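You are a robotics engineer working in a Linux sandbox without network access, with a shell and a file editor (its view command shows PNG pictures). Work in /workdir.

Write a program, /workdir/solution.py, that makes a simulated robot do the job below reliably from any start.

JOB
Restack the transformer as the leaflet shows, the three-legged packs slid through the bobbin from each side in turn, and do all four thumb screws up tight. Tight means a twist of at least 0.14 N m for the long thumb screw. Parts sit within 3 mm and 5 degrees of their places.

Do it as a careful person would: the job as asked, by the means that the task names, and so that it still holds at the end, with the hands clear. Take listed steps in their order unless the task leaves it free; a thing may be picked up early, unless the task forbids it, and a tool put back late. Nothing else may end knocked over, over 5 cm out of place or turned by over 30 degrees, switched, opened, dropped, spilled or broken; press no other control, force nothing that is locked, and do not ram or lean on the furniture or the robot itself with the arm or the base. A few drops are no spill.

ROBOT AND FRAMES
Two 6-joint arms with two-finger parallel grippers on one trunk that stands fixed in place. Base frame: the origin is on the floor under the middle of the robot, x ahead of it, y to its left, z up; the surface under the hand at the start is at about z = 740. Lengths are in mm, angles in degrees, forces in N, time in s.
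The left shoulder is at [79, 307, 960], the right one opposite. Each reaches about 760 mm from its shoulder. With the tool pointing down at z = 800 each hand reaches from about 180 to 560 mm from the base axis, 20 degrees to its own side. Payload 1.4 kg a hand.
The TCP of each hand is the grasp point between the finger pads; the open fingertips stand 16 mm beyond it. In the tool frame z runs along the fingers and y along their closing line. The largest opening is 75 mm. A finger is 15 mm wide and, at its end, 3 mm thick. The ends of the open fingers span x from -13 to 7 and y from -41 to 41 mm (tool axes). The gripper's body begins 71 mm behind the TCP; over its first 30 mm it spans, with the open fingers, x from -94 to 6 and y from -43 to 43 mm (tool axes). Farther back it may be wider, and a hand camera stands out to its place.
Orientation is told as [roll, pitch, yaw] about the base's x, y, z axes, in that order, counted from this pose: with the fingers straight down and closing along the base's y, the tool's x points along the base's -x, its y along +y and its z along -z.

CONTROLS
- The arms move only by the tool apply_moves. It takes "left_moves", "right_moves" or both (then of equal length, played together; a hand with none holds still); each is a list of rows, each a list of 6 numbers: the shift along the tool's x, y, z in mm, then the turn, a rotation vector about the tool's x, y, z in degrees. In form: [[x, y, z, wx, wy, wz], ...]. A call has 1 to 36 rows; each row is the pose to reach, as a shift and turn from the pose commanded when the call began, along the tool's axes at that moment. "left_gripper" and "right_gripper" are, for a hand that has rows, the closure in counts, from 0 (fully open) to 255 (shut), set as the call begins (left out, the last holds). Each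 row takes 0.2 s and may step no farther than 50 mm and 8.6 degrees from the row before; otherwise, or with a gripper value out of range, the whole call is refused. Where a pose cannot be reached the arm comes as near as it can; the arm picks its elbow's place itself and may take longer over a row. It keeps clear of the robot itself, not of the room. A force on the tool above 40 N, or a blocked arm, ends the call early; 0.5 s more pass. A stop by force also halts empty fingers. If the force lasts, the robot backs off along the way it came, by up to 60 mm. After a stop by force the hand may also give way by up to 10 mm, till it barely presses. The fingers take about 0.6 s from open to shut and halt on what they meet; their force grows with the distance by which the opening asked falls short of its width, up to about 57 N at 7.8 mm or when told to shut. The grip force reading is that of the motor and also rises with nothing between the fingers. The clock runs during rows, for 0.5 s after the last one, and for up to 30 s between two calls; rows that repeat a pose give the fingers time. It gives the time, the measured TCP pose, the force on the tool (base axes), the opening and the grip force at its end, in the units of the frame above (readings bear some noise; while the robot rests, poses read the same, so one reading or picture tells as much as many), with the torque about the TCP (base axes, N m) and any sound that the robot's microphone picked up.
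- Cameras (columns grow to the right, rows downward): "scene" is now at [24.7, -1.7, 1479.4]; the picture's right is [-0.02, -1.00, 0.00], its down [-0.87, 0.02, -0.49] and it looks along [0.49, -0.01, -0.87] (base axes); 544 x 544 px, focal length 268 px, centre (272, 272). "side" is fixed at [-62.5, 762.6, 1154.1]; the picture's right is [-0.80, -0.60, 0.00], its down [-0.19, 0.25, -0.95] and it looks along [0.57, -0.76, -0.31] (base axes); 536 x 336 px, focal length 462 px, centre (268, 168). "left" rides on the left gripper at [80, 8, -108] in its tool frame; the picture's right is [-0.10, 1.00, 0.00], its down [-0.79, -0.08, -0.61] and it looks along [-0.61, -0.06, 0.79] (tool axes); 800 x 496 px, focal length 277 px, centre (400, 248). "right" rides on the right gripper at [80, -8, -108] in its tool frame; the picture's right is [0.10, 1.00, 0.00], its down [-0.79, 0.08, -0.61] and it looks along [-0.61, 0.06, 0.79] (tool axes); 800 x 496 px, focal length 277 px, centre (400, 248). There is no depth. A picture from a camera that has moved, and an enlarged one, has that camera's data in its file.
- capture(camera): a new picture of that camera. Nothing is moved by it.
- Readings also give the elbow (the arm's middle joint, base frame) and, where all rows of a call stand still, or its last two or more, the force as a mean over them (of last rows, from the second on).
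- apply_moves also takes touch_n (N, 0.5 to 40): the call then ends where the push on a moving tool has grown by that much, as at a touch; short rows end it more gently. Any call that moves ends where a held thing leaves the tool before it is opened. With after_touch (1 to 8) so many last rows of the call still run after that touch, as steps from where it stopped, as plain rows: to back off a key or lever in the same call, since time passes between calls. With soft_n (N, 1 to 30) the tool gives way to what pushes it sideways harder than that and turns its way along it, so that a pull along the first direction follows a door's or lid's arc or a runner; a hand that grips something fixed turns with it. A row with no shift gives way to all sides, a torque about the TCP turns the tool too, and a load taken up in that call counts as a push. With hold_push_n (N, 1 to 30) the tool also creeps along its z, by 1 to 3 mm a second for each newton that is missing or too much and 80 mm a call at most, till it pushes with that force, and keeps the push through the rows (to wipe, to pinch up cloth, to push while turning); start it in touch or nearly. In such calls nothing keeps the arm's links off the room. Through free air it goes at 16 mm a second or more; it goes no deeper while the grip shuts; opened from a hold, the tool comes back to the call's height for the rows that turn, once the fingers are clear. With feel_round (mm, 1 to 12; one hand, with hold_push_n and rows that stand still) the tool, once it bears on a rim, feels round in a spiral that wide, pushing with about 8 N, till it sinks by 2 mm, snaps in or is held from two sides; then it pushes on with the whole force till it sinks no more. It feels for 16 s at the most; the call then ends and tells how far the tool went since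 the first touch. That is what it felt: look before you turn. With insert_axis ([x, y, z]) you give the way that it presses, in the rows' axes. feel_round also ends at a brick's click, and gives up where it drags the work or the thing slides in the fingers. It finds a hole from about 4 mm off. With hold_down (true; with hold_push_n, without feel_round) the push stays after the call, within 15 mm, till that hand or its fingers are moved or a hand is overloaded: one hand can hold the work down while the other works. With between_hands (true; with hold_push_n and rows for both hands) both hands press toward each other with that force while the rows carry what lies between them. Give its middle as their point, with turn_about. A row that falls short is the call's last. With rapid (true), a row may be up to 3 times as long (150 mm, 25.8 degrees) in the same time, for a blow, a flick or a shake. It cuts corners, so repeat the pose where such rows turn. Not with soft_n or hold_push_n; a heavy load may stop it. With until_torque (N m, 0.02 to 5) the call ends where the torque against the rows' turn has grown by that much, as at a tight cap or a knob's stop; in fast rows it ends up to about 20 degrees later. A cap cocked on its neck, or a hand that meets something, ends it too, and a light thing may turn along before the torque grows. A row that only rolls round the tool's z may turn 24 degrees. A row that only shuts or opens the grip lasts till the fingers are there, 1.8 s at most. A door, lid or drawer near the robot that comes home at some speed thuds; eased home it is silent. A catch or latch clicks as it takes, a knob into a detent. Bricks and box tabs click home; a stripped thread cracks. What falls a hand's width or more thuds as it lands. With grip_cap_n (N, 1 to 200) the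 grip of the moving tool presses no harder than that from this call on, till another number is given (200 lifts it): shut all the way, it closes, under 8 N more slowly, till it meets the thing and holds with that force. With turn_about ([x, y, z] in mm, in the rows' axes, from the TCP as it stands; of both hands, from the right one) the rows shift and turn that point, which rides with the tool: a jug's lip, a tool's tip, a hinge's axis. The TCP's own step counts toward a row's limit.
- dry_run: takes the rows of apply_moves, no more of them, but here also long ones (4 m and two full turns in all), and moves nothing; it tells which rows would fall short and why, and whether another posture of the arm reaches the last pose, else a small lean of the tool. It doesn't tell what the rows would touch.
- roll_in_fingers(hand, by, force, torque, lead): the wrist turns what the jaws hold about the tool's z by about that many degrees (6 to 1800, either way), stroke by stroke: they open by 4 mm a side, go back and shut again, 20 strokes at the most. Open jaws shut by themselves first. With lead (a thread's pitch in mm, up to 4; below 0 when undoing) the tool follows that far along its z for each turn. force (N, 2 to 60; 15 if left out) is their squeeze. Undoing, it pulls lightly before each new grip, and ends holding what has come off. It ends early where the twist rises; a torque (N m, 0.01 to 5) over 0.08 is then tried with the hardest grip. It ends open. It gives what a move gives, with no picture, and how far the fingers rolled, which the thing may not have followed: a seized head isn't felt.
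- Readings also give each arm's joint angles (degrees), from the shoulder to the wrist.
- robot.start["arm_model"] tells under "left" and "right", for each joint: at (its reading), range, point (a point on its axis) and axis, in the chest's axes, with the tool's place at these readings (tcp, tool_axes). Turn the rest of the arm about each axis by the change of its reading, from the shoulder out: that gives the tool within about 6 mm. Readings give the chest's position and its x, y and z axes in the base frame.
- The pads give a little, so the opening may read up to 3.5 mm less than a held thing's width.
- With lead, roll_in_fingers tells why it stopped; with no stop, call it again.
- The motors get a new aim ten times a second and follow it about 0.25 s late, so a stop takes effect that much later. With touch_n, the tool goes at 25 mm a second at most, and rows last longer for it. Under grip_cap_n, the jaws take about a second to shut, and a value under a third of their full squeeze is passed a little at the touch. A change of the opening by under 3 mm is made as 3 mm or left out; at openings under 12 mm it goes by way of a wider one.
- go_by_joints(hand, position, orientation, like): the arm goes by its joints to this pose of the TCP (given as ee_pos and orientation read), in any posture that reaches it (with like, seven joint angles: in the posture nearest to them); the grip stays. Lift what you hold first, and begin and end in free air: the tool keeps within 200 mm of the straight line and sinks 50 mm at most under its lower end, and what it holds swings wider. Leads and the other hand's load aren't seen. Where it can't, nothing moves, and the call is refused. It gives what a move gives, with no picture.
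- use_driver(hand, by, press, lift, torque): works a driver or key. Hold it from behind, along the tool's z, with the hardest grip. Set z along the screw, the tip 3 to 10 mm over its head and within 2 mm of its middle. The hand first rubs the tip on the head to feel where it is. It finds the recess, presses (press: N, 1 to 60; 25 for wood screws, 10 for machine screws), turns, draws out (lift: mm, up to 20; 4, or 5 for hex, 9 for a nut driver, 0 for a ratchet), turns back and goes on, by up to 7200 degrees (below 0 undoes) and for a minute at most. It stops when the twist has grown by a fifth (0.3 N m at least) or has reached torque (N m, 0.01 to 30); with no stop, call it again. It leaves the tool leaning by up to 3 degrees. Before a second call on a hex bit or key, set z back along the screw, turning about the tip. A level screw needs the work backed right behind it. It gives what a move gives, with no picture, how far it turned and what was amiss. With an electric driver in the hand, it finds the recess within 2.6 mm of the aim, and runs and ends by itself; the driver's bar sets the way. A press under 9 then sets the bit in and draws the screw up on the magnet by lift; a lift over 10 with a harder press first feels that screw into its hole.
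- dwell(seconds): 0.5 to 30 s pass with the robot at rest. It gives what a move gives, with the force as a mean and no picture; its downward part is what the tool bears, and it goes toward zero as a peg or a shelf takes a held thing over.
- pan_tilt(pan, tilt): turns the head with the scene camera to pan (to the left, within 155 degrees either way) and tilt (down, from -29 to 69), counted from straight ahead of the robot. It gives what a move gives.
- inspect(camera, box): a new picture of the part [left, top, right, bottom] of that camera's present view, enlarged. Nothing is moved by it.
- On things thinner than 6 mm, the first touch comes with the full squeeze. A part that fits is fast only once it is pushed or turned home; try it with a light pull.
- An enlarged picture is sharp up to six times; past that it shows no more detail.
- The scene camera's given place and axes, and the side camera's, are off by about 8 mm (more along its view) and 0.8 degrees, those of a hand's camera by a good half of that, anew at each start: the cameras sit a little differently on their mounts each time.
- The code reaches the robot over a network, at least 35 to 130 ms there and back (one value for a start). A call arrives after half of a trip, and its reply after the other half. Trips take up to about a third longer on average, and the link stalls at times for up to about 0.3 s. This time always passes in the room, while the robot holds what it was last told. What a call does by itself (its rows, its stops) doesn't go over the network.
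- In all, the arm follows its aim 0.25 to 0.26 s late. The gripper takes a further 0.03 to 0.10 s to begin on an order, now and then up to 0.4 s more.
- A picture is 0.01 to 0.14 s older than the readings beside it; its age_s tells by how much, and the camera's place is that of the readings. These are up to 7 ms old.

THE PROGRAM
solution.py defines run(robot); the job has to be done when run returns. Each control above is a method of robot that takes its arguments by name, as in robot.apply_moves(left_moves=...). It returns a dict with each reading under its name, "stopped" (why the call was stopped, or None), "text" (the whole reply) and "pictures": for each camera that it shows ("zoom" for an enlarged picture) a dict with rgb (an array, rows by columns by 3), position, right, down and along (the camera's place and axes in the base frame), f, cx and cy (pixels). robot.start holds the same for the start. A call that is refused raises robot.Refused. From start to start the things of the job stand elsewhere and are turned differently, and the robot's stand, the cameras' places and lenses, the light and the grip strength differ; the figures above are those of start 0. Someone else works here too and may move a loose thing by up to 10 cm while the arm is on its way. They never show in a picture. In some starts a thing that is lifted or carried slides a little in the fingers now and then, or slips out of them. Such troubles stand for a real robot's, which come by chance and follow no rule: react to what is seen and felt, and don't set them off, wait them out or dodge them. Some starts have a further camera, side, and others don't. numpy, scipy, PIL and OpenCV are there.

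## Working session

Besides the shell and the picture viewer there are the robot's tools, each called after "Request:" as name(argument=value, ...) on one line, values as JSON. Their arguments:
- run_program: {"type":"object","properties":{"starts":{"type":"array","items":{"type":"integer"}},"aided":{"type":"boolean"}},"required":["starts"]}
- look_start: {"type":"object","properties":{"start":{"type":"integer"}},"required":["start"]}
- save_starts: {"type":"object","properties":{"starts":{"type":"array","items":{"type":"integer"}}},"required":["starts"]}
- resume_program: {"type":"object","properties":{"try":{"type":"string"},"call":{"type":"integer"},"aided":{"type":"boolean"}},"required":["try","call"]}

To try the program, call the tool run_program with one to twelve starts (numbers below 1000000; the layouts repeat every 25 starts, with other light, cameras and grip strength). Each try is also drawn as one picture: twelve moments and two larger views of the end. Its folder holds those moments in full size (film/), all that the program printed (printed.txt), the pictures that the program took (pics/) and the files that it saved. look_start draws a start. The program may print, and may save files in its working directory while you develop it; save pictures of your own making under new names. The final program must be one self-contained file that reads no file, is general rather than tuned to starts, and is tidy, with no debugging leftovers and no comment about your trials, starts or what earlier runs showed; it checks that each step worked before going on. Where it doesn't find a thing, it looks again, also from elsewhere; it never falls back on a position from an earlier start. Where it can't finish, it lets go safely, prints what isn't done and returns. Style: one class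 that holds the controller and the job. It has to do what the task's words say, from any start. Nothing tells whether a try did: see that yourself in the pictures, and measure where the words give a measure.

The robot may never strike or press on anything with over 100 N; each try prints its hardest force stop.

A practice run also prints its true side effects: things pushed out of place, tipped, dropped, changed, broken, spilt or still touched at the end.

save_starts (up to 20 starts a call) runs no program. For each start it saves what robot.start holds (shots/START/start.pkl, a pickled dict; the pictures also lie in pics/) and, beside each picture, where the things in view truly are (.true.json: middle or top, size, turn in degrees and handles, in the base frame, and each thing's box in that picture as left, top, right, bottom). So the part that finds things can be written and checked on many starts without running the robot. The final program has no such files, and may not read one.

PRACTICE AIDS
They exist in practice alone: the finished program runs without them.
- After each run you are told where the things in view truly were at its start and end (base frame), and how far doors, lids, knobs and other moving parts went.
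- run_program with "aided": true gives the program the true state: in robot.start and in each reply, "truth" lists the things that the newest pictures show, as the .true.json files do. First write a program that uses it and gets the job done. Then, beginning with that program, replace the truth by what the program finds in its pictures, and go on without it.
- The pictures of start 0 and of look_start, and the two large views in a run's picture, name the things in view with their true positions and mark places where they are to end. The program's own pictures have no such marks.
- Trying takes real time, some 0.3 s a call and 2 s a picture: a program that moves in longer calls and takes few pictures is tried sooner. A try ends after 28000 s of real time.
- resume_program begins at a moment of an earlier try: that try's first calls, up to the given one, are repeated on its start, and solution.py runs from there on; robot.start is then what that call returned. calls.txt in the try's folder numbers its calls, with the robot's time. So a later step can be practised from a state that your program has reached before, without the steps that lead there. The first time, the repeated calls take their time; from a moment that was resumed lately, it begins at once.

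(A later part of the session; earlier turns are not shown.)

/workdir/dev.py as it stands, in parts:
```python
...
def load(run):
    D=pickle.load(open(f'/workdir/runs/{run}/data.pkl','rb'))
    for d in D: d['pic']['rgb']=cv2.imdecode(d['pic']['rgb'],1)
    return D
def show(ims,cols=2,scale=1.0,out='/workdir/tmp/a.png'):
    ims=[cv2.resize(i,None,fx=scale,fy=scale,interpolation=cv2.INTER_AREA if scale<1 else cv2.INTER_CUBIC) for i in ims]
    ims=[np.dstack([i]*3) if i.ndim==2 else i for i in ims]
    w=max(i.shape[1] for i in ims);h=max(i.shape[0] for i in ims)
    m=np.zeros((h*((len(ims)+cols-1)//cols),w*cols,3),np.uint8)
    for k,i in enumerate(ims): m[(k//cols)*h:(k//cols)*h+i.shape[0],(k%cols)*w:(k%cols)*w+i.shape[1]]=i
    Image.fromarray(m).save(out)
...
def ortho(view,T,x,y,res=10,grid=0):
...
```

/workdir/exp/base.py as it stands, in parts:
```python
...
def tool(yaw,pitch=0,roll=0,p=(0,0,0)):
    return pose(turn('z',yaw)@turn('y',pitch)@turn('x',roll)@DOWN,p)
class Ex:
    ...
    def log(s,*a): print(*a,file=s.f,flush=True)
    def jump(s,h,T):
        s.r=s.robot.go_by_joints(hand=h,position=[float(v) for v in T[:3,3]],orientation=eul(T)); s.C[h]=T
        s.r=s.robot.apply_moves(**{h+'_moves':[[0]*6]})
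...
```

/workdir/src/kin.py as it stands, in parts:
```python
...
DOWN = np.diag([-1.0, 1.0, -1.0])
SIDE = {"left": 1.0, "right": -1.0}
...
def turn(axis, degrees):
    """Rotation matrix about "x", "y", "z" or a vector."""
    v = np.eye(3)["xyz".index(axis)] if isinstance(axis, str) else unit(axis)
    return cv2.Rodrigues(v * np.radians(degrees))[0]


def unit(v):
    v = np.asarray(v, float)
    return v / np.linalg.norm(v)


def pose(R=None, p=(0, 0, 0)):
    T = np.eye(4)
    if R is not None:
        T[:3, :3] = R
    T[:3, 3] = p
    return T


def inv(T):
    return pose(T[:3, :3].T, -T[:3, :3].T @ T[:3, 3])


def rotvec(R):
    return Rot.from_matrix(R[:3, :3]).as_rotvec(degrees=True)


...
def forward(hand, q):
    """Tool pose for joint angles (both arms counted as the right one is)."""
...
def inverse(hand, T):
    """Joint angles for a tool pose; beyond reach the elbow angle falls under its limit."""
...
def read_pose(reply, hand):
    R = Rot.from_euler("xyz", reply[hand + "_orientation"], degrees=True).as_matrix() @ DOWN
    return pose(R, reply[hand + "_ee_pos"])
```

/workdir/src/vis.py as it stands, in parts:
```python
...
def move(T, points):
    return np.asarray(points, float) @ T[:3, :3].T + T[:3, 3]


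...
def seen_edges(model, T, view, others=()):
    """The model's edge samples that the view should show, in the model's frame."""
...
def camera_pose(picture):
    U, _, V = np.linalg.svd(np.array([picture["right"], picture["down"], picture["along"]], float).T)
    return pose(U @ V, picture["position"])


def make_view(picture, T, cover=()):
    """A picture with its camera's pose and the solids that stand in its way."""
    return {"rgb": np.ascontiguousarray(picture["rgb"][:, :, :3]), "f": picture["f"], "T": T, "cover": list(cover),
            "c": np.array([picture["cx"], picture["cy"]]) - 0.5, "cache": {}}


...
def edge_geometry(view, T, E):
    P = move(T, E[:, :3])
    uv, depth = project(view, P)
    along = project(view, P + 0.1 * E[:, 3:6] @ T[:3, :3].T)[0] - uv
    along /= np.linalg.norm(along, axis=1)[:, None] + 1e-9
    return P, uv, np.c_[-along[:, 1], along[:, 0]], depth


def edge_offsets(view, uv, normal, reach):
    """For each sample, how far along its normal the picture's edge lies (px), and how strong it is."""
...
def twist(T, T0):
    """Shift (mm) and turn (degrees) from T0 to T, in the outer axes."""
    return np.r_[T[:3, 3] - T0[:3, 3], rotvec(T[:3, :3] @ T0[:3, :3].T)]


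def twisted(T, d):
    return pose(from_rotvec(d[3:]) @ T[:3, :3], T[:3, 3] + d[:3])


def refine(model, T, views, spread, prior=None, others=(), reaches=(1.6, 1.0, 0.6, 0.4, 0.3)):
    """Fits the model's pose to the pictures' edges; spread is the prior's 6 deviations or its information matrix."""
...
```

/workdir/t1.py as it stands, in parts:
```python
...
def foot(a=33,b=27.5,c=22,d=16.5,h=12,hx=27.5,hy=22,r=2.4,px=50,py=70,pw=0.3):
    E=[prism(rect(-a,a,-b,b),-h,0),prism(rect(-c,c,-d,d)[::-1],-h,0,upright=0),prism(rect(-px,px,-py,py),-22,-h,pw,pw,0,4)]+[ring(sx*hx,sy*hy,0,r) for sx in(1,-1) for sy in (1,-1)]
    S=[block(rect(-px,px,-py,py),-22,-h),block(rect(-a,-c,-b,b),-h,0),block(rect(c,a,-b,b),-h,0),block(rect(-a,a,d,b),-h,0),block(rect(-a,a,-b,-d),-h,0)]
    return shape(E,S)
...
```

View /workdir/tmp/a.png

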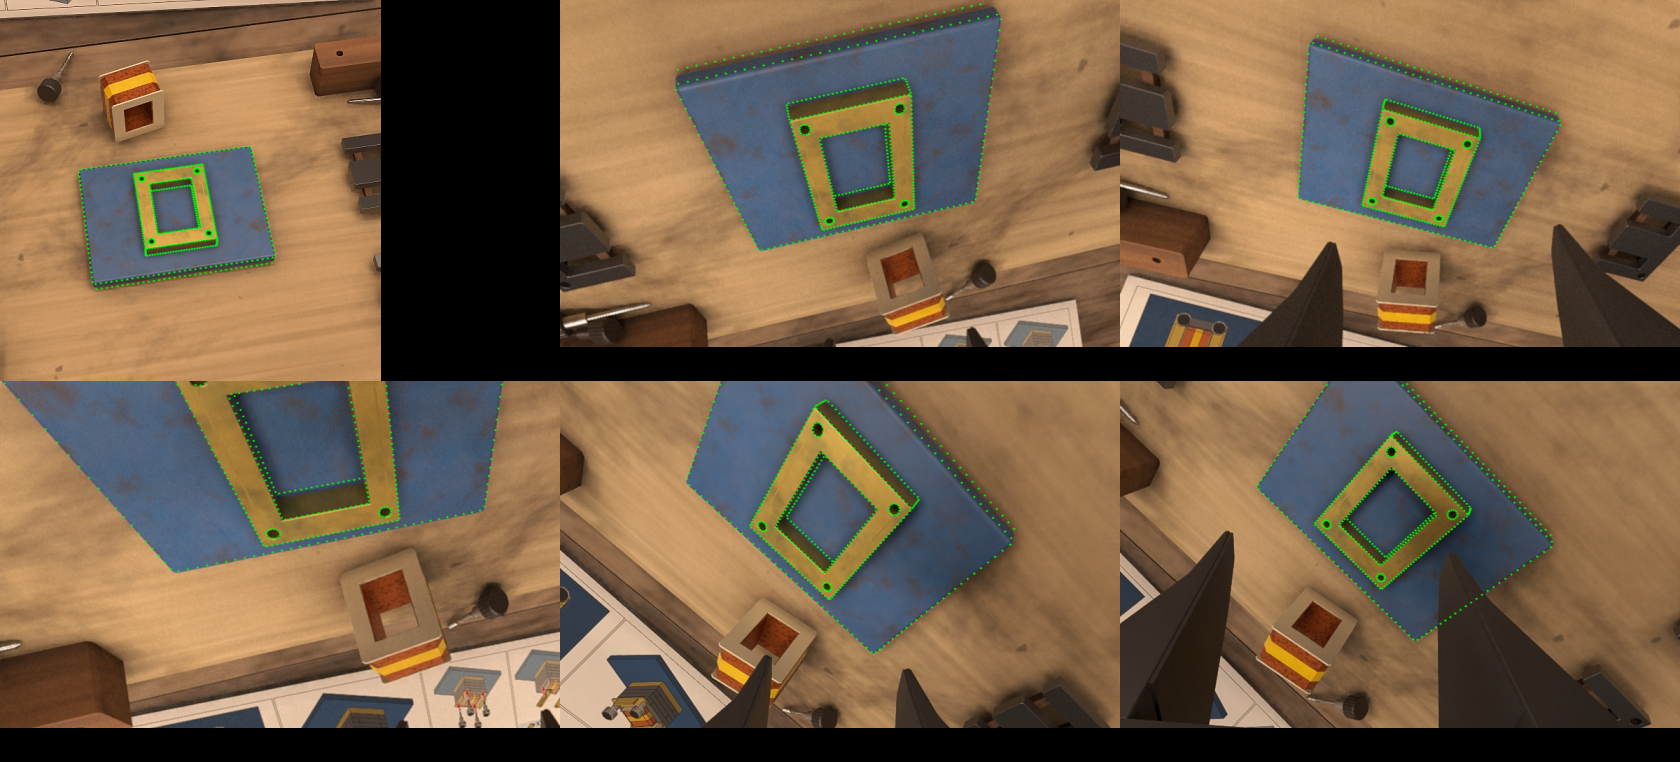

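```bash
cd /workdir; cat >> dev.py <<'E'
def fit_shape(build,par,free,groups,spread,reaches=(1.2,0.8,0.5,0.3,0.3),others=()):
    """groups: list of [views,T]"""
    par=dict(par)
    for reach in reaches:
        M=build(**par); Ms=[build(**{**par,k:par[k]+1e-4}) for k in free]
        H=np.eye(len(free))*0.05; g=np.zeros(len(free)); ms=[]
        for G in groups:
            f=refine(M,G[1],G[0],spread,reaches=(reach,reach),others=others); G[1]=T=f['T']; ms.append(f['match'])
            Js=[];ys=[];ws=[]
            for v in G[0]:
                E=seen_edges(M,T,v,others); Es=[seen_edges(m,T,v,others) for m in Ms]
                if not len(E) or any(len(e)!=len(E) for e in Es): continue
                P,uv,n,depth=edge_geometry(v,T,E); sc=v['f']/depth
                off,firm=edge_offsets(v,uv,n,max(reach*np.median(sc),1.5))
                lat=np.c_[n,-((uv-v['c'])*n).sum(1)/v['f']]@v['T'][:3,:3].T
                J=np.c_[lat,np.radians(np.cross(P-T[:3,3],lat)),np.array([np.clip(((move(T,e[:,:3])-P)*lat).sum(1)/1e-4,-3,3) for e in Es]).T]
                y=off/sc; Js.append(J);ys.append(y);ws.append(firm*E[:,12]/(1+(y/(0.5*reach))**2)**2)
            if not Js: continue
            J=np.vstack(Js);y=np.concatenate(ys);w=np.concatenate(ws)
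            A=J.T@(J*w[:,None]);b=J.T@(w*y);A[:6,:6]+=np.diag(0.1/np.array(spread)**2)
            K=A[6:,:6]@np.linalg.inv(A[:6,:6]); H+=A[6:,6:]-K@A[:6,6:]; g+=b[6:]-K@b[:6]
        d=np.linalg.solve(H,g)
        for k,x in zip(free,d): par[k]+=x
    print({k:round(float(par[k]),2) for k in free},'match',np.round(np.mean(ms),3))
    return par
E
cat > t2.py <<'E'
from t1 import *
out=pickle.load(open('tmp/fits.pkl','rb'))
groups=[]
for run in out:
    D=load(run)
    groups+=[[[make_view(D[i]['pic'],camera_pose(D[i]['pic']))],f['T']] for i,f in out[run] if f['match']>0.5]
par=dict(a=33.01,b=27.51,c=22.01,d=16.51,h=12.01,hx=27.5,hy=22,r=2.4,px=50.01,py=70.01)
par=fit_shape(foot,par,['b','c','d','h','hx','hy','r','px','py'],groups[::2],[20,20,20,5,5,5])
im=np.median([ortho(g[0][0],g[1],(-36,36),(-31,31),12) for g in groups[::2]],0).astype(np.uint8)
show([im],1)
E
python3 t2.py
```

```text
{'b': 27.44, 'c': 22.13, 'd': 16.81, 'h': 11.1, 'hx': 27.56, 'hy': 22.03, 'r': 2.23, 'px': 49.85, 'py': 69.79} match 0.736
```

View /workdir/tmp/a.png

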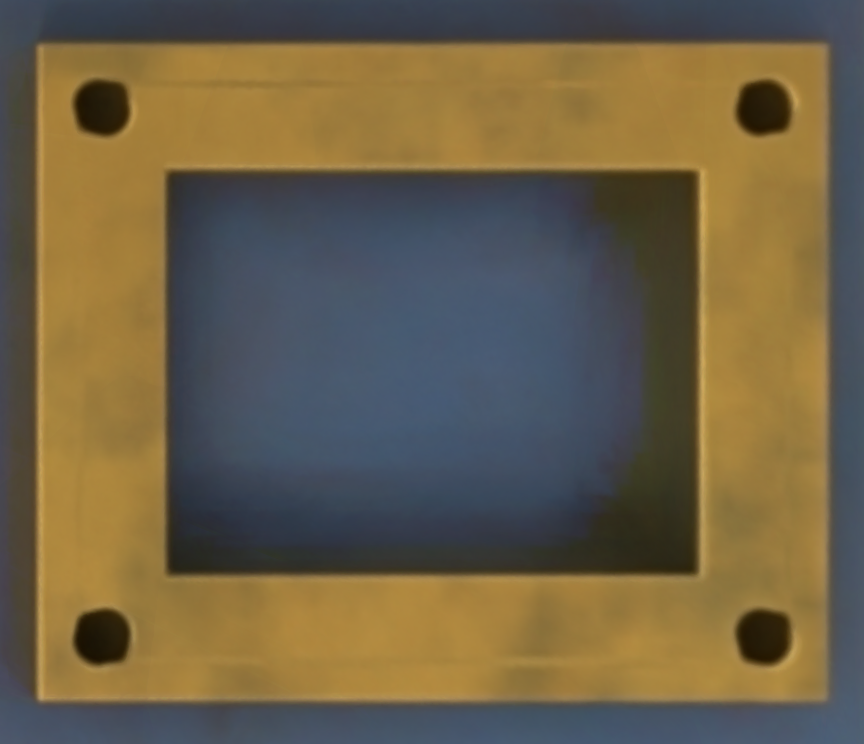

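```bash
cd /workdir; cat > t3.py <<'E'
from t1 import *
from scipy.optimize import least_squares
out=pickle.load(open('tmp/fits.pkl','rb'))
M=foot(a=33,b=27.45,c=22.13,d=16.8,h=11.1,hx=27.55,hy=22.03,r=2.23,px=49.85,py=69.8)
obs={}
for run,F in (('005_start0',[510,30,774]),('005_start8',[410,30,774]),('005_start10',[410,-70,774])):
    D=load(run)
    for i,f in out[run]:
        if f['match']<0.5: continue
        d=D[i]; v=make_view(d['pic'],camera_pose(d['pic']))
        f=refine(M,f['T'],[v],[20,20,20,5,5,5]); C=pose(None,F)@inv(f['T'])@v['T']
        h=d['cam']
        if h=='scene': print(run,'scene',twist(C,v['T'])); continue
        T=read_pose(d['r'],h)
        obs.setdefault((run,h),[]).append(dict(q=inverse(h,T),qc=inverse(h,d['C'][h]),C=C,mount=inv(T)@v['T'],T=T,info=f['info']))
pickle.dump(obs,open('tmp/obs.pkl','wb'))
for k in list(obs)[:2]:
    print(k, obs[k][0]['mount'][:3].ravel())
    for o in obs[k][:9]:
        Tt=o['C']@inv(o['mount']); print(np.round(o['q']),twist(Tt,o['T']),inverse(k[1],Tt)-o['q'])
E
python3 t3.py
```

```text
005_start0 scene [ 3.57 -2.25 -6.16 -0.05 -0.51  0.44]
005_start8 scene [  1.35  -2.44 -14.54   0.1    0.2   -0.4 ]
005_start10 scene [-3.8  -5.98 24.58 -0.65  0.1   0.12]
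('005_start0', 'left') [  -0.1    -0.79   -0.61   80.27    0.99   -0.08   -0.06    8.55    0.     -0.61    0.79 -107.  ]
[-31.  45.  63.  66. 105.  77.] [ 6.82  1.94  5.15 -1.32 -1.07 -1.08] [ 0.88 -0.46 -0.27 -0.35  0.8   1.95]
[-38.  49.  53.  63.  65. -33.] [-6.18  6.79  2.74 -0.09  0.47 -1.48] [ 0.32 -3.21  5.02 -2.24  0.83  1.8 ]
[-28.  37.  79.  29. 101.  23.] [-0.73  8.    3.78  0.08 -1.28 -1.83] [ 0.86 -1.85  2.47 -1.19  1.    2.63]
[-30.  52.  47.  74.  85. -52.] [-6.8   5.98  4.5  -0.8  -0.08 -1.41] [ 0.43 -3.75  5.8  -2.66  0.88  1.74]
[-34.  37.  80.  33.  91.  32.] [ 1.54  8.44  4.63  0.02 -0.85 -1.65] [ 1.01 -1.68  1.94 -0.89  0.94  2.53]
[-36.  47.  67.  41.  55. -30.] [-7.53  7.49  2.1   0.29  0.51 -1.53] [ 0.32 -3.11  4.96 -2.39  0.86  1.99]
[-33.  33.  95.  11.  71. -13.] [-7.76  7.65  1.92  0.78 -0.37 -2.02] [ 0.33 -2.56  3.93 -2.05  0.89  2.47]
[-32.  44.  59.  71. 105.  88.] [ 5.43 -2.47  5.54 -1.32 -0.98 -1.43] [ 0.37  0.01 -1.14  0.07  0.78  1.79]
[-41.  55.  55.  69.  72.  71.] [ 4.08 -0.86  2.41 -0.87  0.45 -1.27] [ 0.5  -0.1  -0.71  0.03  1.01  1.83]
('005_start0', 'right') [   0.1    -0.79   -0.61   80.55    1.      0.08    0.06   -8.46    0.     -0.61    0.79 -107.01]
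[ 34.  57.  45.  59.  85. -60.] [ 0.77  1.8  -0.7  -1.83 -0.89  1.64] [ 0.65  0.95 -1.5   0.96  1.58 -1.59]
[ 42.  57.  42.  58. 109.  45.] [ 1.37 -2.02 -2.92 -2.74 -1.02  1.45] [ 0.51  1.07 -1.22  0.54  2.18 -2.  ]
[ 38.  46.  61.  50. 112.  54.] [ 0.06 -1.46 -2.22 -2.88 -0.7   1.48] [ 0.63  0.71 -0.63  0.33  2.15 -2.01]
[35. 44. 77. 19. 89. 14.] [ 0.05  0.79 -3.99 -2.49 -1.38  0.97] [ 0.83  0.67 -0.51  0.19  2.12 -1.87]
[ 31.  53.  59.  35.  58. -62.] [-0.71  3.71 -2.49 -1.58 -1.48  1.15] [ 0.83  0.54 -0.81  0.68  1.6  -1.67]
[ 44.  44.  74.  42.  90. -83.] [-0.54  1.4  -2.73 -1.79 -0.82  1.77] [ 0.6   0.64 -0.33  0.33  1.37 -1.71]
[ 44.  57.  39.  75. 104. -42.] [ 2.49  2.2   1.52 -2.19 -0.35  1.98] [ 0.57  2.98 -5.51  3.37  1.57 -1.72]
[ 34.  30. 101.   9.  85.   1.] [ 0.31  0.3  -2.61 -2.46 -1.56  1.01] [ 0.9   0.4  -0.22  0.08  2.17 -1.94]
[ 39.  55.  47.  54. 105.  32.] [ 1.65 -1.35 -1.45 -2.42 -1.19  1.46] [ 0.52  0.61 -0.62  0.05  2.02 -2.01]
```

```bash
cd /workdir; cat > t4.py <<'E'
from dev import *
from scipy.optimize import least_squares
obs=pickle.load(open('tmp/obs.pkl','rb'))
def grav(h,q):
    # gravity torque per joint from point masses
    def U(q):
        T=forward(h,q); q1,q2=np.radians(q[1]),np.radians(q[1]+q[2]-13.76)
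        return 1.5*132*np.cos(q1)+1.0*(264*np.cos(q1)+126*np.cos(q2))+0.5*(264*np.cos(q1)+252*np.cos(q2))+0.4*move(T,[-44,0,-166])[2]+0.7*move(T,[-40,0,-95])[2]
    return np.array([-(U(q+e*.01)-U(q))/np.radians(.01)*0.00981 for e in np.eye(6)])
for name in ('off','off+mount','off+mount+grav','off+mount+grav+lash','off+mount+grav+lash+dir','all+ecc'):
  print('==',name)
  for k,O in obs.items():
    h=k[1]; G=[grav(h,o['q']) for o in O]; mount=O[0]['mount']
    sig=np.r_[[2]*6,[4]*3,[.6]*3,[.3,.3,.3,.5,.5,.5],[.3]*6,[.3]*6,[1]*3,[.3]*12]
    act=np.zeros(len(sig));act[:6]=1;act[30:33]=1
    if name!='off': act[6:12]=1
    if 'grav' in name: act[12:18]=1
    if 'lash' in name: act[18:24]=1
    if 'dir' in name: act[24:30]=1
    if 'ecc' in name: act[:18]=1;act[33:]=1
    def res(x,pr=True):
        p=x*sig*act; r=[]
        for o,g in zip(O,G):
            q=o['q']; dq=p[:6]+p[12:18]*g+p[18:24]*np.tanh(g/0.05)+p[24:30]*np.clip((o['qc']-q)/0.3,-1,1)+p[33:39]*np.sin(np.radians(q))+p[39:45]*np.cos(np.radians(q))
            T=pose(None,p[30:33])@forward(h,q+dq)@twisted(mount,p[6:12])
            Tt=inv(mount)
            r.append(twist(T@Tt,o['C']@Tt)/[.4,.4,.4,.15,.15,.15])
        return np.r_[np.ravel(r),x] if pr else np.array(r)*[.4,.4,.4,.15,.15,.15]
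    s=least_squares(res,np.zeros(len(sig)),loss='soft_l1'); p=s.x*sig*act
    print(k,'rms',np.sqrt((res(s.x,False)**2).mean(0)), *((p[:6],p[6:12],'g',p[12:18],'l',p[18:24]) if name=='off+mount+grav+lash' else ()))
E
python3 t4.py
```

```text
== off
('005_start0', 'left') rms [5.16 2.67 1.29 0.13 0.18 0.29]
('005_start0', 'right') rms [1.57 1.34 1.02 0.15 0.34 0.2 ]
('005_start8', 'left') rms [3.91 2.11 1.6  0.48 0.36 0.32]
('005_start8', 'right') rms [3.09 1.57 1.47 0.49 0.56 0.29]
('005_start10', 'left') rms [1.3  3.36 1.33 0.38 0.56 0.31]
('005_start10', 'right') rms [1.82 2.79 0.99 0.48 0.27 0.26]
== off+mount
('005_start0', 'left') rms [0.67 0.94 0.92 0.1  0.12 0.29]
('005_start0', 'right') rms [0.62 0.83 0.88 0.09 0.12 0.2 ]
('005_start8', 'left') rms [0.59 0.74 0.69 0.18 0.09 0.29]
('005_start8', 'right') rms [0.94 0.66 0.64 0.15 0.24 0.27]
('005_start10', 'left') rms [0.74 0.89 0.79 0.11 0.19 0.27]
('005_start10', 'right') rms [0.64 0.8  0.52 0.12 0.09 0.24]
== off+mount+grav
('005_start0', 'left') rms [0.67 0.94 0.93 0.1  0.1  0.29]
('005_start0', 'right') rms [0.6  0.82 0.85 0.1  0.13 0.2 ]
('005_start8', 'left') rms [0.57 0.75 0.5  0.17 0.11 0.29]
('005_start8', 'right') rms [0.92 0.66 0.64 0.15 0.26 0.26]
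('005_start10', 'left') rms [0.71 0.87 0.68 0.09 0.19 0.27]
('005_start10', 'right') rms [0.59 0.79 0.41 0.12 0.12 0.24]
== off+mount+grav+lash
('005_start0', 'left') rms [0.65 0.93 0.93 0.1  0.11 0.29] [ 0.46 -0.52  0.2  -1.11  1.04  1.93] [ 2.22  4.81 -5.34 -0.27  0.14 -0.02] g [-0.   -0.02  0.18  0.04  0.34  0.01] l [ 0.   -0.01  0.   -0.16 -0.03  0.04]
('005_start0', 'right') rms [0.59 0.79 0.85 0.1  0.15 0.18] [ 0.35  0.01 -0.85  0.15  1.96 -1.79] [-1.17  0.35  2.84 -0.18 -0.35 -0.14] g [-0.   -0.04  0.3  -0.05  0.2   0.03] l [ 0.    0.   -0.02  0.   -0.11  0.3 ]
('005_start8', 'left') rms [0.61 0.74 0.49 0.16 0.1  0.28] [-0.47 -1.81  1.55 -3.   -1.83 -0.7 ] [-2.7  -4.81  2.1   0.63  0.19  0.08] g [ 0.    0.08 -0.11  0.38  0.03 -0.01] l [ 0.   -0.03  0.03  0.08  0.03 -0.11]
('005_start8', 'right') rms [0.92 0.63 0.64 0.15 0.26 0.26] [-0.   -0.22  0.7  -2.88 -0.07 -4.69] [-3.92  1.29  0.94 -0.79  0.05 -0.23] g [ 0.   -0.   -0.03  0.13  0.06  0.  ] l [-0.   -0.    0.01 -0.03 -0.08  0.01]
('005_start10', 'left') rms [0.72 0.85 0.68 0.08 0.19 0.27] [-0.52 -0.92 -0.01 -1.69 -1.82 -0.11] [ 1.17 -3.39 -2.51  0.29  0.62  0.12] g [0.   0.06 0.09 0.3  0.35 0.  ] l [-0.   -0.02 -0.    0.06 -0.    0.01]
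('005_start10', 'right') rms [0.51 0.87 0.41 0.12 0.1  0.23] [-0.63 -1.74  0.72 -3.9  -1.12 -0.41] [ -4.29   0.3  -11.3    0.75  -0.25  -0.04] g [ 0.    0.1  -0.02  1.03 -0.07  0.  ] l [-0.   -0.03  0.02 -0.13 -0.07  0.02]
== off+mount+grav+lash+dir
('005_start0', 'left') rms [0.53 0.68 0.93 0.09 0.09 0.23]
('005_start0', 'right') rms [0.61 0.63 0.63 0.11 0.13 0.16]
('005_start8', 'left') rms [0.45 0.58 0.41 0.14 0.11 0.18]
('005_start8', 'right') rms [0.82 0.59 0.56 0.16 0.24 0.25]
('005_start10', 'left') rms [0.58 0.61 0.61 0.1  0.23 0.19]
('005_start10', 'right') rms [0.53 0.84 0.38 0.09 0.09 0.2 ]
== all+ecc
('005_start0', 'left') rms [0.63 0.94 0.88 0.1  0.09 0.27]
('005_start0', 'right') rms [0.62 0.78 0.83 0.1  0.12 0.18]
('005_start8', 'left') rms [0.56 0.73 0.45 0.17 0.09 0.27]
('005_start8', 'right') rms [0.9  0.63 0.6  0.14 0.23 0.23]
('005_start10', 'left') rms [0.64 0.82 0.6  0.09 0.18 0.24]
('005_start10', 'right') rms [0.59 0.65 0.39 0.08 0.09 0.16]
```

```bash
cd /workdir
python3 - <<'E'
from dev import *
for run in ('004_start0','004_start3'):
  L=pickle.load(open(f'runs/{run}/log.pkl','rb'))
  for h in SIDE:
    s=SIDE[h]; T0=pose(turn('z',-90*s*0.9)@turn('y',-15)@DOWN,[430,s*150,880]); Q0=inverse(h,T0)
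    for tag in ('still','dither','j5','j4','j0'):
        E=[];dE=[]
        for a,b in zip(L,L[1:]):
            if b[0].rstrip('-')==tag:
                E.append(twist(read_pose(b[3],h),forward(h,Q0+b[1][-1]))[:3]); dE.append(move(read_pose(b[3],h),[-44,0,0])-move(read_pose(a[3],h),[-44,0,0]))
        print(run,h,tag,'err sd',np.std(E,0),'mean',np.mean(E,0),'step rms',np.sqrt(np.mean(np.square(dE),0)))
E
```

```text
004_start0 left still err sd [1.59 0.66 1.59] mean [-1.03  0.09  0.18] step rms [0.6  0.25 0.38]
004_start0 left dither err sd [1.   0.52 0.86] mean [-1.38  0.   -0.5 ] step rms [1.6  0.8  1.83]
004_start0 left j5 err sd [0.28 0.13 0.29] mean [-0.85 -0.26 -0.  ] step rms [0.56 0.32 0.32]
004_start0 left j4 err sd [0.84 1.09 0.65] mean [-1.78 -0.29 -0.79] step rms [0.89 0.7  0.67]
004_start0 left j0 err sd [0.36 0.64 0.32] mean [-0.57 -0.12 -0.54] step rms [1.03 2.27 0.57]
004_start0 right still err sd [1.65 1.45 1.85] mean [-0.62 -0.18 -0.12] step rms [0.49 0.29 0.59]
004_start0 right dither err sd [0.86 0.51 0.98] mean [-0.2   0.11 -0.32] step rms [1.55 0.82 1.42]
004_start0 right j5 err sd [0.34 0.22 0.2 ] mean [0.28 0.32 0.68] step rms [0.61 0.55 0.38]
004_start0 right j4 err sd [0.6  0.86 0.19] mean [-0.37 -0.06 -0.04] step rms [0.57 0.73 0.4 ]
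004_start0 right j0 err sd [0.33 0.67 0.34] mean [ 0.18  0.41 -0.8 ] step rms [1.14 2.21 0.4 ]
004_start3 left still err sd [1.27 0.88 1.31] mean [-1.29  0.56 -0.08] step rms [0.98 0.41 0.87]
004_start3 left dither err sd [0.72 0.41 0.83] mean [-1.76  0.01 -0.91] step rms [1.08 0.48 1.41]
004_start3 left j5 err sd [0.3  0.64 0.34] mean [-1.07  0.44 -0.47] step rms [0.43 0.86 0.32]
004_start3 left j4 err sd [0.91 1.62 0.95] mean [-1.73  0.04 -0.44] step rms [1.06 0.52 0.98]
004_start3 left j0 err sd [0.47 0.8  0.19] mean [-0.7  -0.05 -0.77] step rms [1.04 1.91 0.17]
004_start3 right still err sd [1.92 1.86 1.65] mean [-0.16 -0.22  0.42] step rms [0.58 0.22 0.46]
004_start3 right dither err sd [0.57 0.62 0.63] mean [0.25 0.41 0.35] step rms [1.08 1.11 1.33]
004_start3 right j5 err sd [0.72 0.27 0.36] mean [0.67 0.61 0.88] step rms [0.54 0.3  0.47]
004_start3 right j4 err sd [0.68 1.52 0.59] mean [ 0.39  0.06 -0.  ] step rms [1.19 0.83 0.9 ]
004_start3 right j0 err sd [0.53 0.88 0.41] mean [-0.15  0.73 -0.14] step rms [1.36 1.82 0.57]
```

```bash
cd /workdir; cat > exp/d2.py <<'E'
def run(robot):
    e=Ex(robot); log=[]
    for h,s in SIDE.items():
        e.jump(h,tool(-90*s*0.9,-15,0,[460,s*110,850]))
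    Q0={h:inverse(h,e.C[h]) for h in SIDE}; T0=dict(e.C)
    def send(P,tag,**kw):
        for h in SIDE:
            rows=[]
            for T in P[h]:
                D=inv(e.C[h])@T; rows.append([float(v) for v in list(D[:3,3])+list(rotvec(D))])
            kw[h+'_moves']=rows; e.C[h]=P[h][-1]
        e.r=robot.apply_moves(**kw)
        log.append((tag,dict(e.C),{h:read_pose(e.r,h) for h in SIDE},e.r['clock'],e.r['stopped']))
    rng=np.random.default_rng(0)
    def sh(T,d): return pose(T[:3,:3],T[:3,3]+d)
    # tiny steps of several sizes: how much random motion do they cause?
    for size in (0.002,0.02,0.1,0.3):
        for i in range(10):
            d=unit(rng.normal(size=3))*size
            send({h:[sh(e.C[h],d)] for h in SIDE},('tiny',size))
    # long slow ramps
    for n,still,kw in ((1,0,{}),(1,3,{}),(8,0,{}),(8,3,{}),(4,0,{'touch_n':20})):
        for i in range(12):
            d=np.array([[4,0,0],[-4,0,0],[0,0,4],[0,0,-4]][i%4],float)
            send({h:[sh(e.C[h],d*k/n) for k in list(range(1,n+1))+[n]*still] for h in SIDE},('ramp',n,still,len(kw),i%4),**kw)
    # integral servo
    for gain in (0.4,0.8):
        for t in range(4):
            G={h:sh(T0[h],rng.uniform(-4,4,3)) for h in SIDE}
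            send({h:[G[h]]*2 for h in SIDE},('start',gain,G))
            for i in range(8):
                send({h:[sh(e.C[h],gain*(G[h][:3,3]-read_pose(e.r,h)[:3,3]))] for h in SIDE},('servo',gain,G))
    pickle.dump(log,open('log.pkl','wb'))
E
cat src/kin.py exp/base.py exp/d2.py > solution.py
```

```text
(no output)
```

Request:
run_program(starts=[0], aided=true)

```text
start 0: the program ran to its end; ended at 191 s after 176 calls; force stops 0; side effects: none; picture: runs/006_start0/film.png
truly, at the start (base frame, mm): wound bobbin middle [403.0, 68.0, 779.0], turned -15.0 degrees; straight core pack middle [415.0, 285.0, 763.0], turned -90.0 degrees; three-legged core pack middle [415.0, -135.0, 763.0], turned -90.0 degrees; straight core pack middle [415.0, -225.0, 763.0], turned -90.0 degrees; three-legged core pack middle [415.0, 195.0, 763.0], turned 90.0 degrees; straight core pack middle [520.0, 285.0, 763.0], turned -90.0 degrees; three-legged core pack middle [520.0, -135.0, 763.0], turned -90.0 degrees; straight core pack middle [520.0, -225.0, 763.0], turned -90.0 degrees; three-legged core pack middle [520.0, 195.0, 763.0], turned 90.0 degrees; clamp bracket middle [506.0, -349.0, 759.0], turned -158.0 degrees; clamp bracket middle [526.0, 440.0, 754.0], turned 172.0 degrees; long thumb screw middle [669.0, -81.0, 753.0], turned 0.0 degrees; long thumb screw middle [645.0, -159.0, 758.0], turned -40.0 degrees; long thumb screw middle [659.0, -13.0, 754.0], turned -26.0 degrees; long thumb screw middle [588.0, -223.0, 758.0], turned -163.0 degrees; transformer parts board middle [500.0, 30.0, 766.0], turned -90.0 degrees
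truly, at the end (base frame, mm): wound bobbin middle [403.0, 68.0, 779.0], turned -15.0 degrees; straight core pack middle [415.0, 285.0, 763.0], turned -90.0 degrees; three-legged core pack middle [415.0, -135.0, 763.0], turned -90.0 degrees; straight core pack middle [415.0, -225.0, 763.0], turned -90.0 degrees; three-legged core pack middle [415.0, 195.0, 763.0], turned 90.0 degrees; straight core pack middle [520.0, 285.0, 763.0], turned -90.0 degrees; three-legged core pack middle [520.0, -135.0, 763.0], turned -90.0 degrees; straight core pack middle [520.0, -225.0, 763.0], turned -90.0 degrees; three-legged core pack middle [520.0, 195.0, 763.0], turned 90.0 degrees; clamp bracket middle [506.0, -349.0, 759.0], turned -158.0 degrees; clamp bracket middle [526.0, 440.0, 754.0], turned 172.0 degrees; long thumb screw middle [669.0, -81.0, 753.0], turned 0.0 degrees; long thumb screw middle [645.0, -159.0, 758.0], turned -40.0 degrees; long thumb screw middle [659.0, -13.0, 754.0], turned -26.0 degrees; long thumb screw middle [588.0, -223.0, 758.0], turned -163.0 degrees; transformer foot middle [510.0, 30.0, 763.0], turned -90.0 degrees
```

```bash
cd /workdir; python3 - <<'E'
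from dev import *
L=pickle.load(open(glob.glob('runs/006*/log.pkl')[0],'rb'))
for h in SIDE:
    print(h)
    G={}
    for a,b in zip(L,L[1:]):
        if b[0][0]=='tiny': G.setdefault(b[0],[]).append(np.linalg.norm(b[2][h][:3,3]-a[2][h][:3,3]))
        if b[0][0]=='ramp': G.setdefault(b[0][:4],[]).append(b[2][h][:3,3]-b[1][h][:3,3])
    for k,v in G.items():
        v=np.array(v)
        if k[0]=='tiny': print(k,v)
        else: v=v.reshape(3,4,3); print(k,'mean',v.mean(0).ravel(),'sd',np.sqrt(v.var(0,ddof=1).mean(0)))
    v=np.array([np.linalg.norm(b[2][h][:3,3]-b[0][2][h][:3,3]) for b in L if b[0][0] in('start','servo')]).reshape(-1,9); print(v)
E
```

```text
left
('tiny', 0.002) [0.1  0.14 0.14 0.   0.1  0.   0.   0.   0.  ]
('tiny', 0.02) [0.  0.1 0.1 0.  0.  0.  0.  0.1 0.  0. ]
('tiny', 0.1) [0.   1.7  0.1  0.1  0.1  0.1  1.64 0.1  0.55 0.  ]
('tiny', 0.3) [0.51 0.   0.   0.1  0.   0.79 0.1  0.45 0.   0.61]
('ramp', 1, 0, 0) mean [ 0.49 -0.31  1.36 -0.51  0.76 -1.6   0.42  0.26 -3.   -0.65  0.69 -0.  ] sd [0.52 0.54 0.62]
('ramp', 1, 3, 0) mean [-0.05  0.09  1.53 -1.18  1.09 -1.77  0.45  0.36 -2.67 -0.68  1.29 -0.17] sd [0.52 0.53 0.59]
('ramp', 8, 0, 0) mean [ 1.39  0.03  1.96 -0.51  1.26 -1.7   0.19  0.66 -3.3  -1.18  1.69 -0.97] sd [0.61 0.27 0.31]
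('ramp', 8, 3, 0) mean [-0.18  0.33  1.13 -0.61  0.83 -1.57  0.35  0.66 -2.9  -0.28  0.56  0.43] sd [0.51 0.22 0.47]
('ramp', 4, 0, 1) mean [ 0.25 -0.01  1.53 -1.08  0.96 -1.77  0.49  0.39 -3.1  -0.68  0.86 -0.47] sd [0.59 0.34 0.35]
[[2.98 1.45 0.62 0.66 0.48 0.39 0.59 0.59 0.52]
 [3.46 2.82 1.53 0.8  0.86 1.35 1.13 1.19 0.56]
 [2.07 1.85 1.53 1.41 0.93 0.97 1.02 1.08 0.65]
 [1.32 1.06 1.26 1.27 0.58 0.74 0.75 0.58 0.5 ]
 [2.74 1.72 0.68 1.77 0.48 0.66 0.54 0.54 1.04]
 [2.08 1.37 1.29 1.7  1.3  1.8  1.06 1.12 0.96]
 [2.02 0.78 0.71 0.41 0.41 0.3  0.31 0.31 0.52]
 [1.23 0.35 0.55 0.62 1.1  1.22 0.54 0.66 0.65]]
right
('tiny', 0.002) [0.14 0.1  0.17 0.1  0.   0.   0.14 0.   0.  ]
('tiny', 0.02) [0.1  0.   0.   0.   0.1  0.   0.   0.14 0.1  0.  ]
('tiny', 0.1) [0.   0.   0.   0.   0.1  0.32 0.1  0.   0.   0.1 ]
('tiny', 0.3) [0.17 0.14 0.   0.45 0.1  0.37 0.78 0.17 0.14 0.1 ]
('ramp', 1, 0, 0) mean [ 0.52 -0.84  0.86 -0.55 -1.71 -1.97  0.62 -1.54 -3.6  -0.01 -1.97 -0.34] sd [0.96 0.36 0.53]
('ramp', 1, 3, 0) mean [ 0.72 -1.07  1.03  0.35 -1.87 -1.7   0.95 -1.44 -3.2  -0.95 -2.14 -1.17] sd [0.55 0.39 0.74]
('ramp', 8, 0, 0) mean [-0.15 -1.07  1.16 -0.51 -1.94 -1.3   0.15 -1.44 -3.5  -0.45 -1.41 -0.3 ] sd [0.62 0.25 0.31]
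('ramp', 8, 3, 0) mean [ 0.75 -0.94  1.4  -0.61 -2.01 -1.8   0.35 -1.17 -3.24 -0.75 -1.51 -0.34] sd [0.71 0.43 0.41]
('ramp', 4, 0, 1) mean [ 1.69 -0.51  1.4  -0.65 -1.77 -2.1   0.42 -1.21 -3.3  -0.88 -1.41 -0.6 ] sd [0.86 0.37 0.43]
[[2.36 1.49 0.87 0.86 0.31 0.31 0.98 0.96 0.95]
 [1.49 1.28 1.28 0.71 0.67 0.65 0.65 0.73 0.6 ]
 [0.95 1.79 0.72 0.33 0.35 0.38 1.12 0.53 0.55]
 [2.94 2.49 1.64 0.58 0.58 0.58 0.63 0.15 0.38]
 [1.4  0.57 1.14 0.38 0.38 0.38 0.48 0.62 0.98]
 [2.51 1.75 1.68 1.28 2.16 1.03 0.75 0.86 0.9 ]
 [3.24 0.85 1.11 0.94 2.12 1.44 1.36 1.95 1.69]
 [2.59 1.12 1.02 1.38 0.85 0.64 0.49 0.57 0.51]]
```

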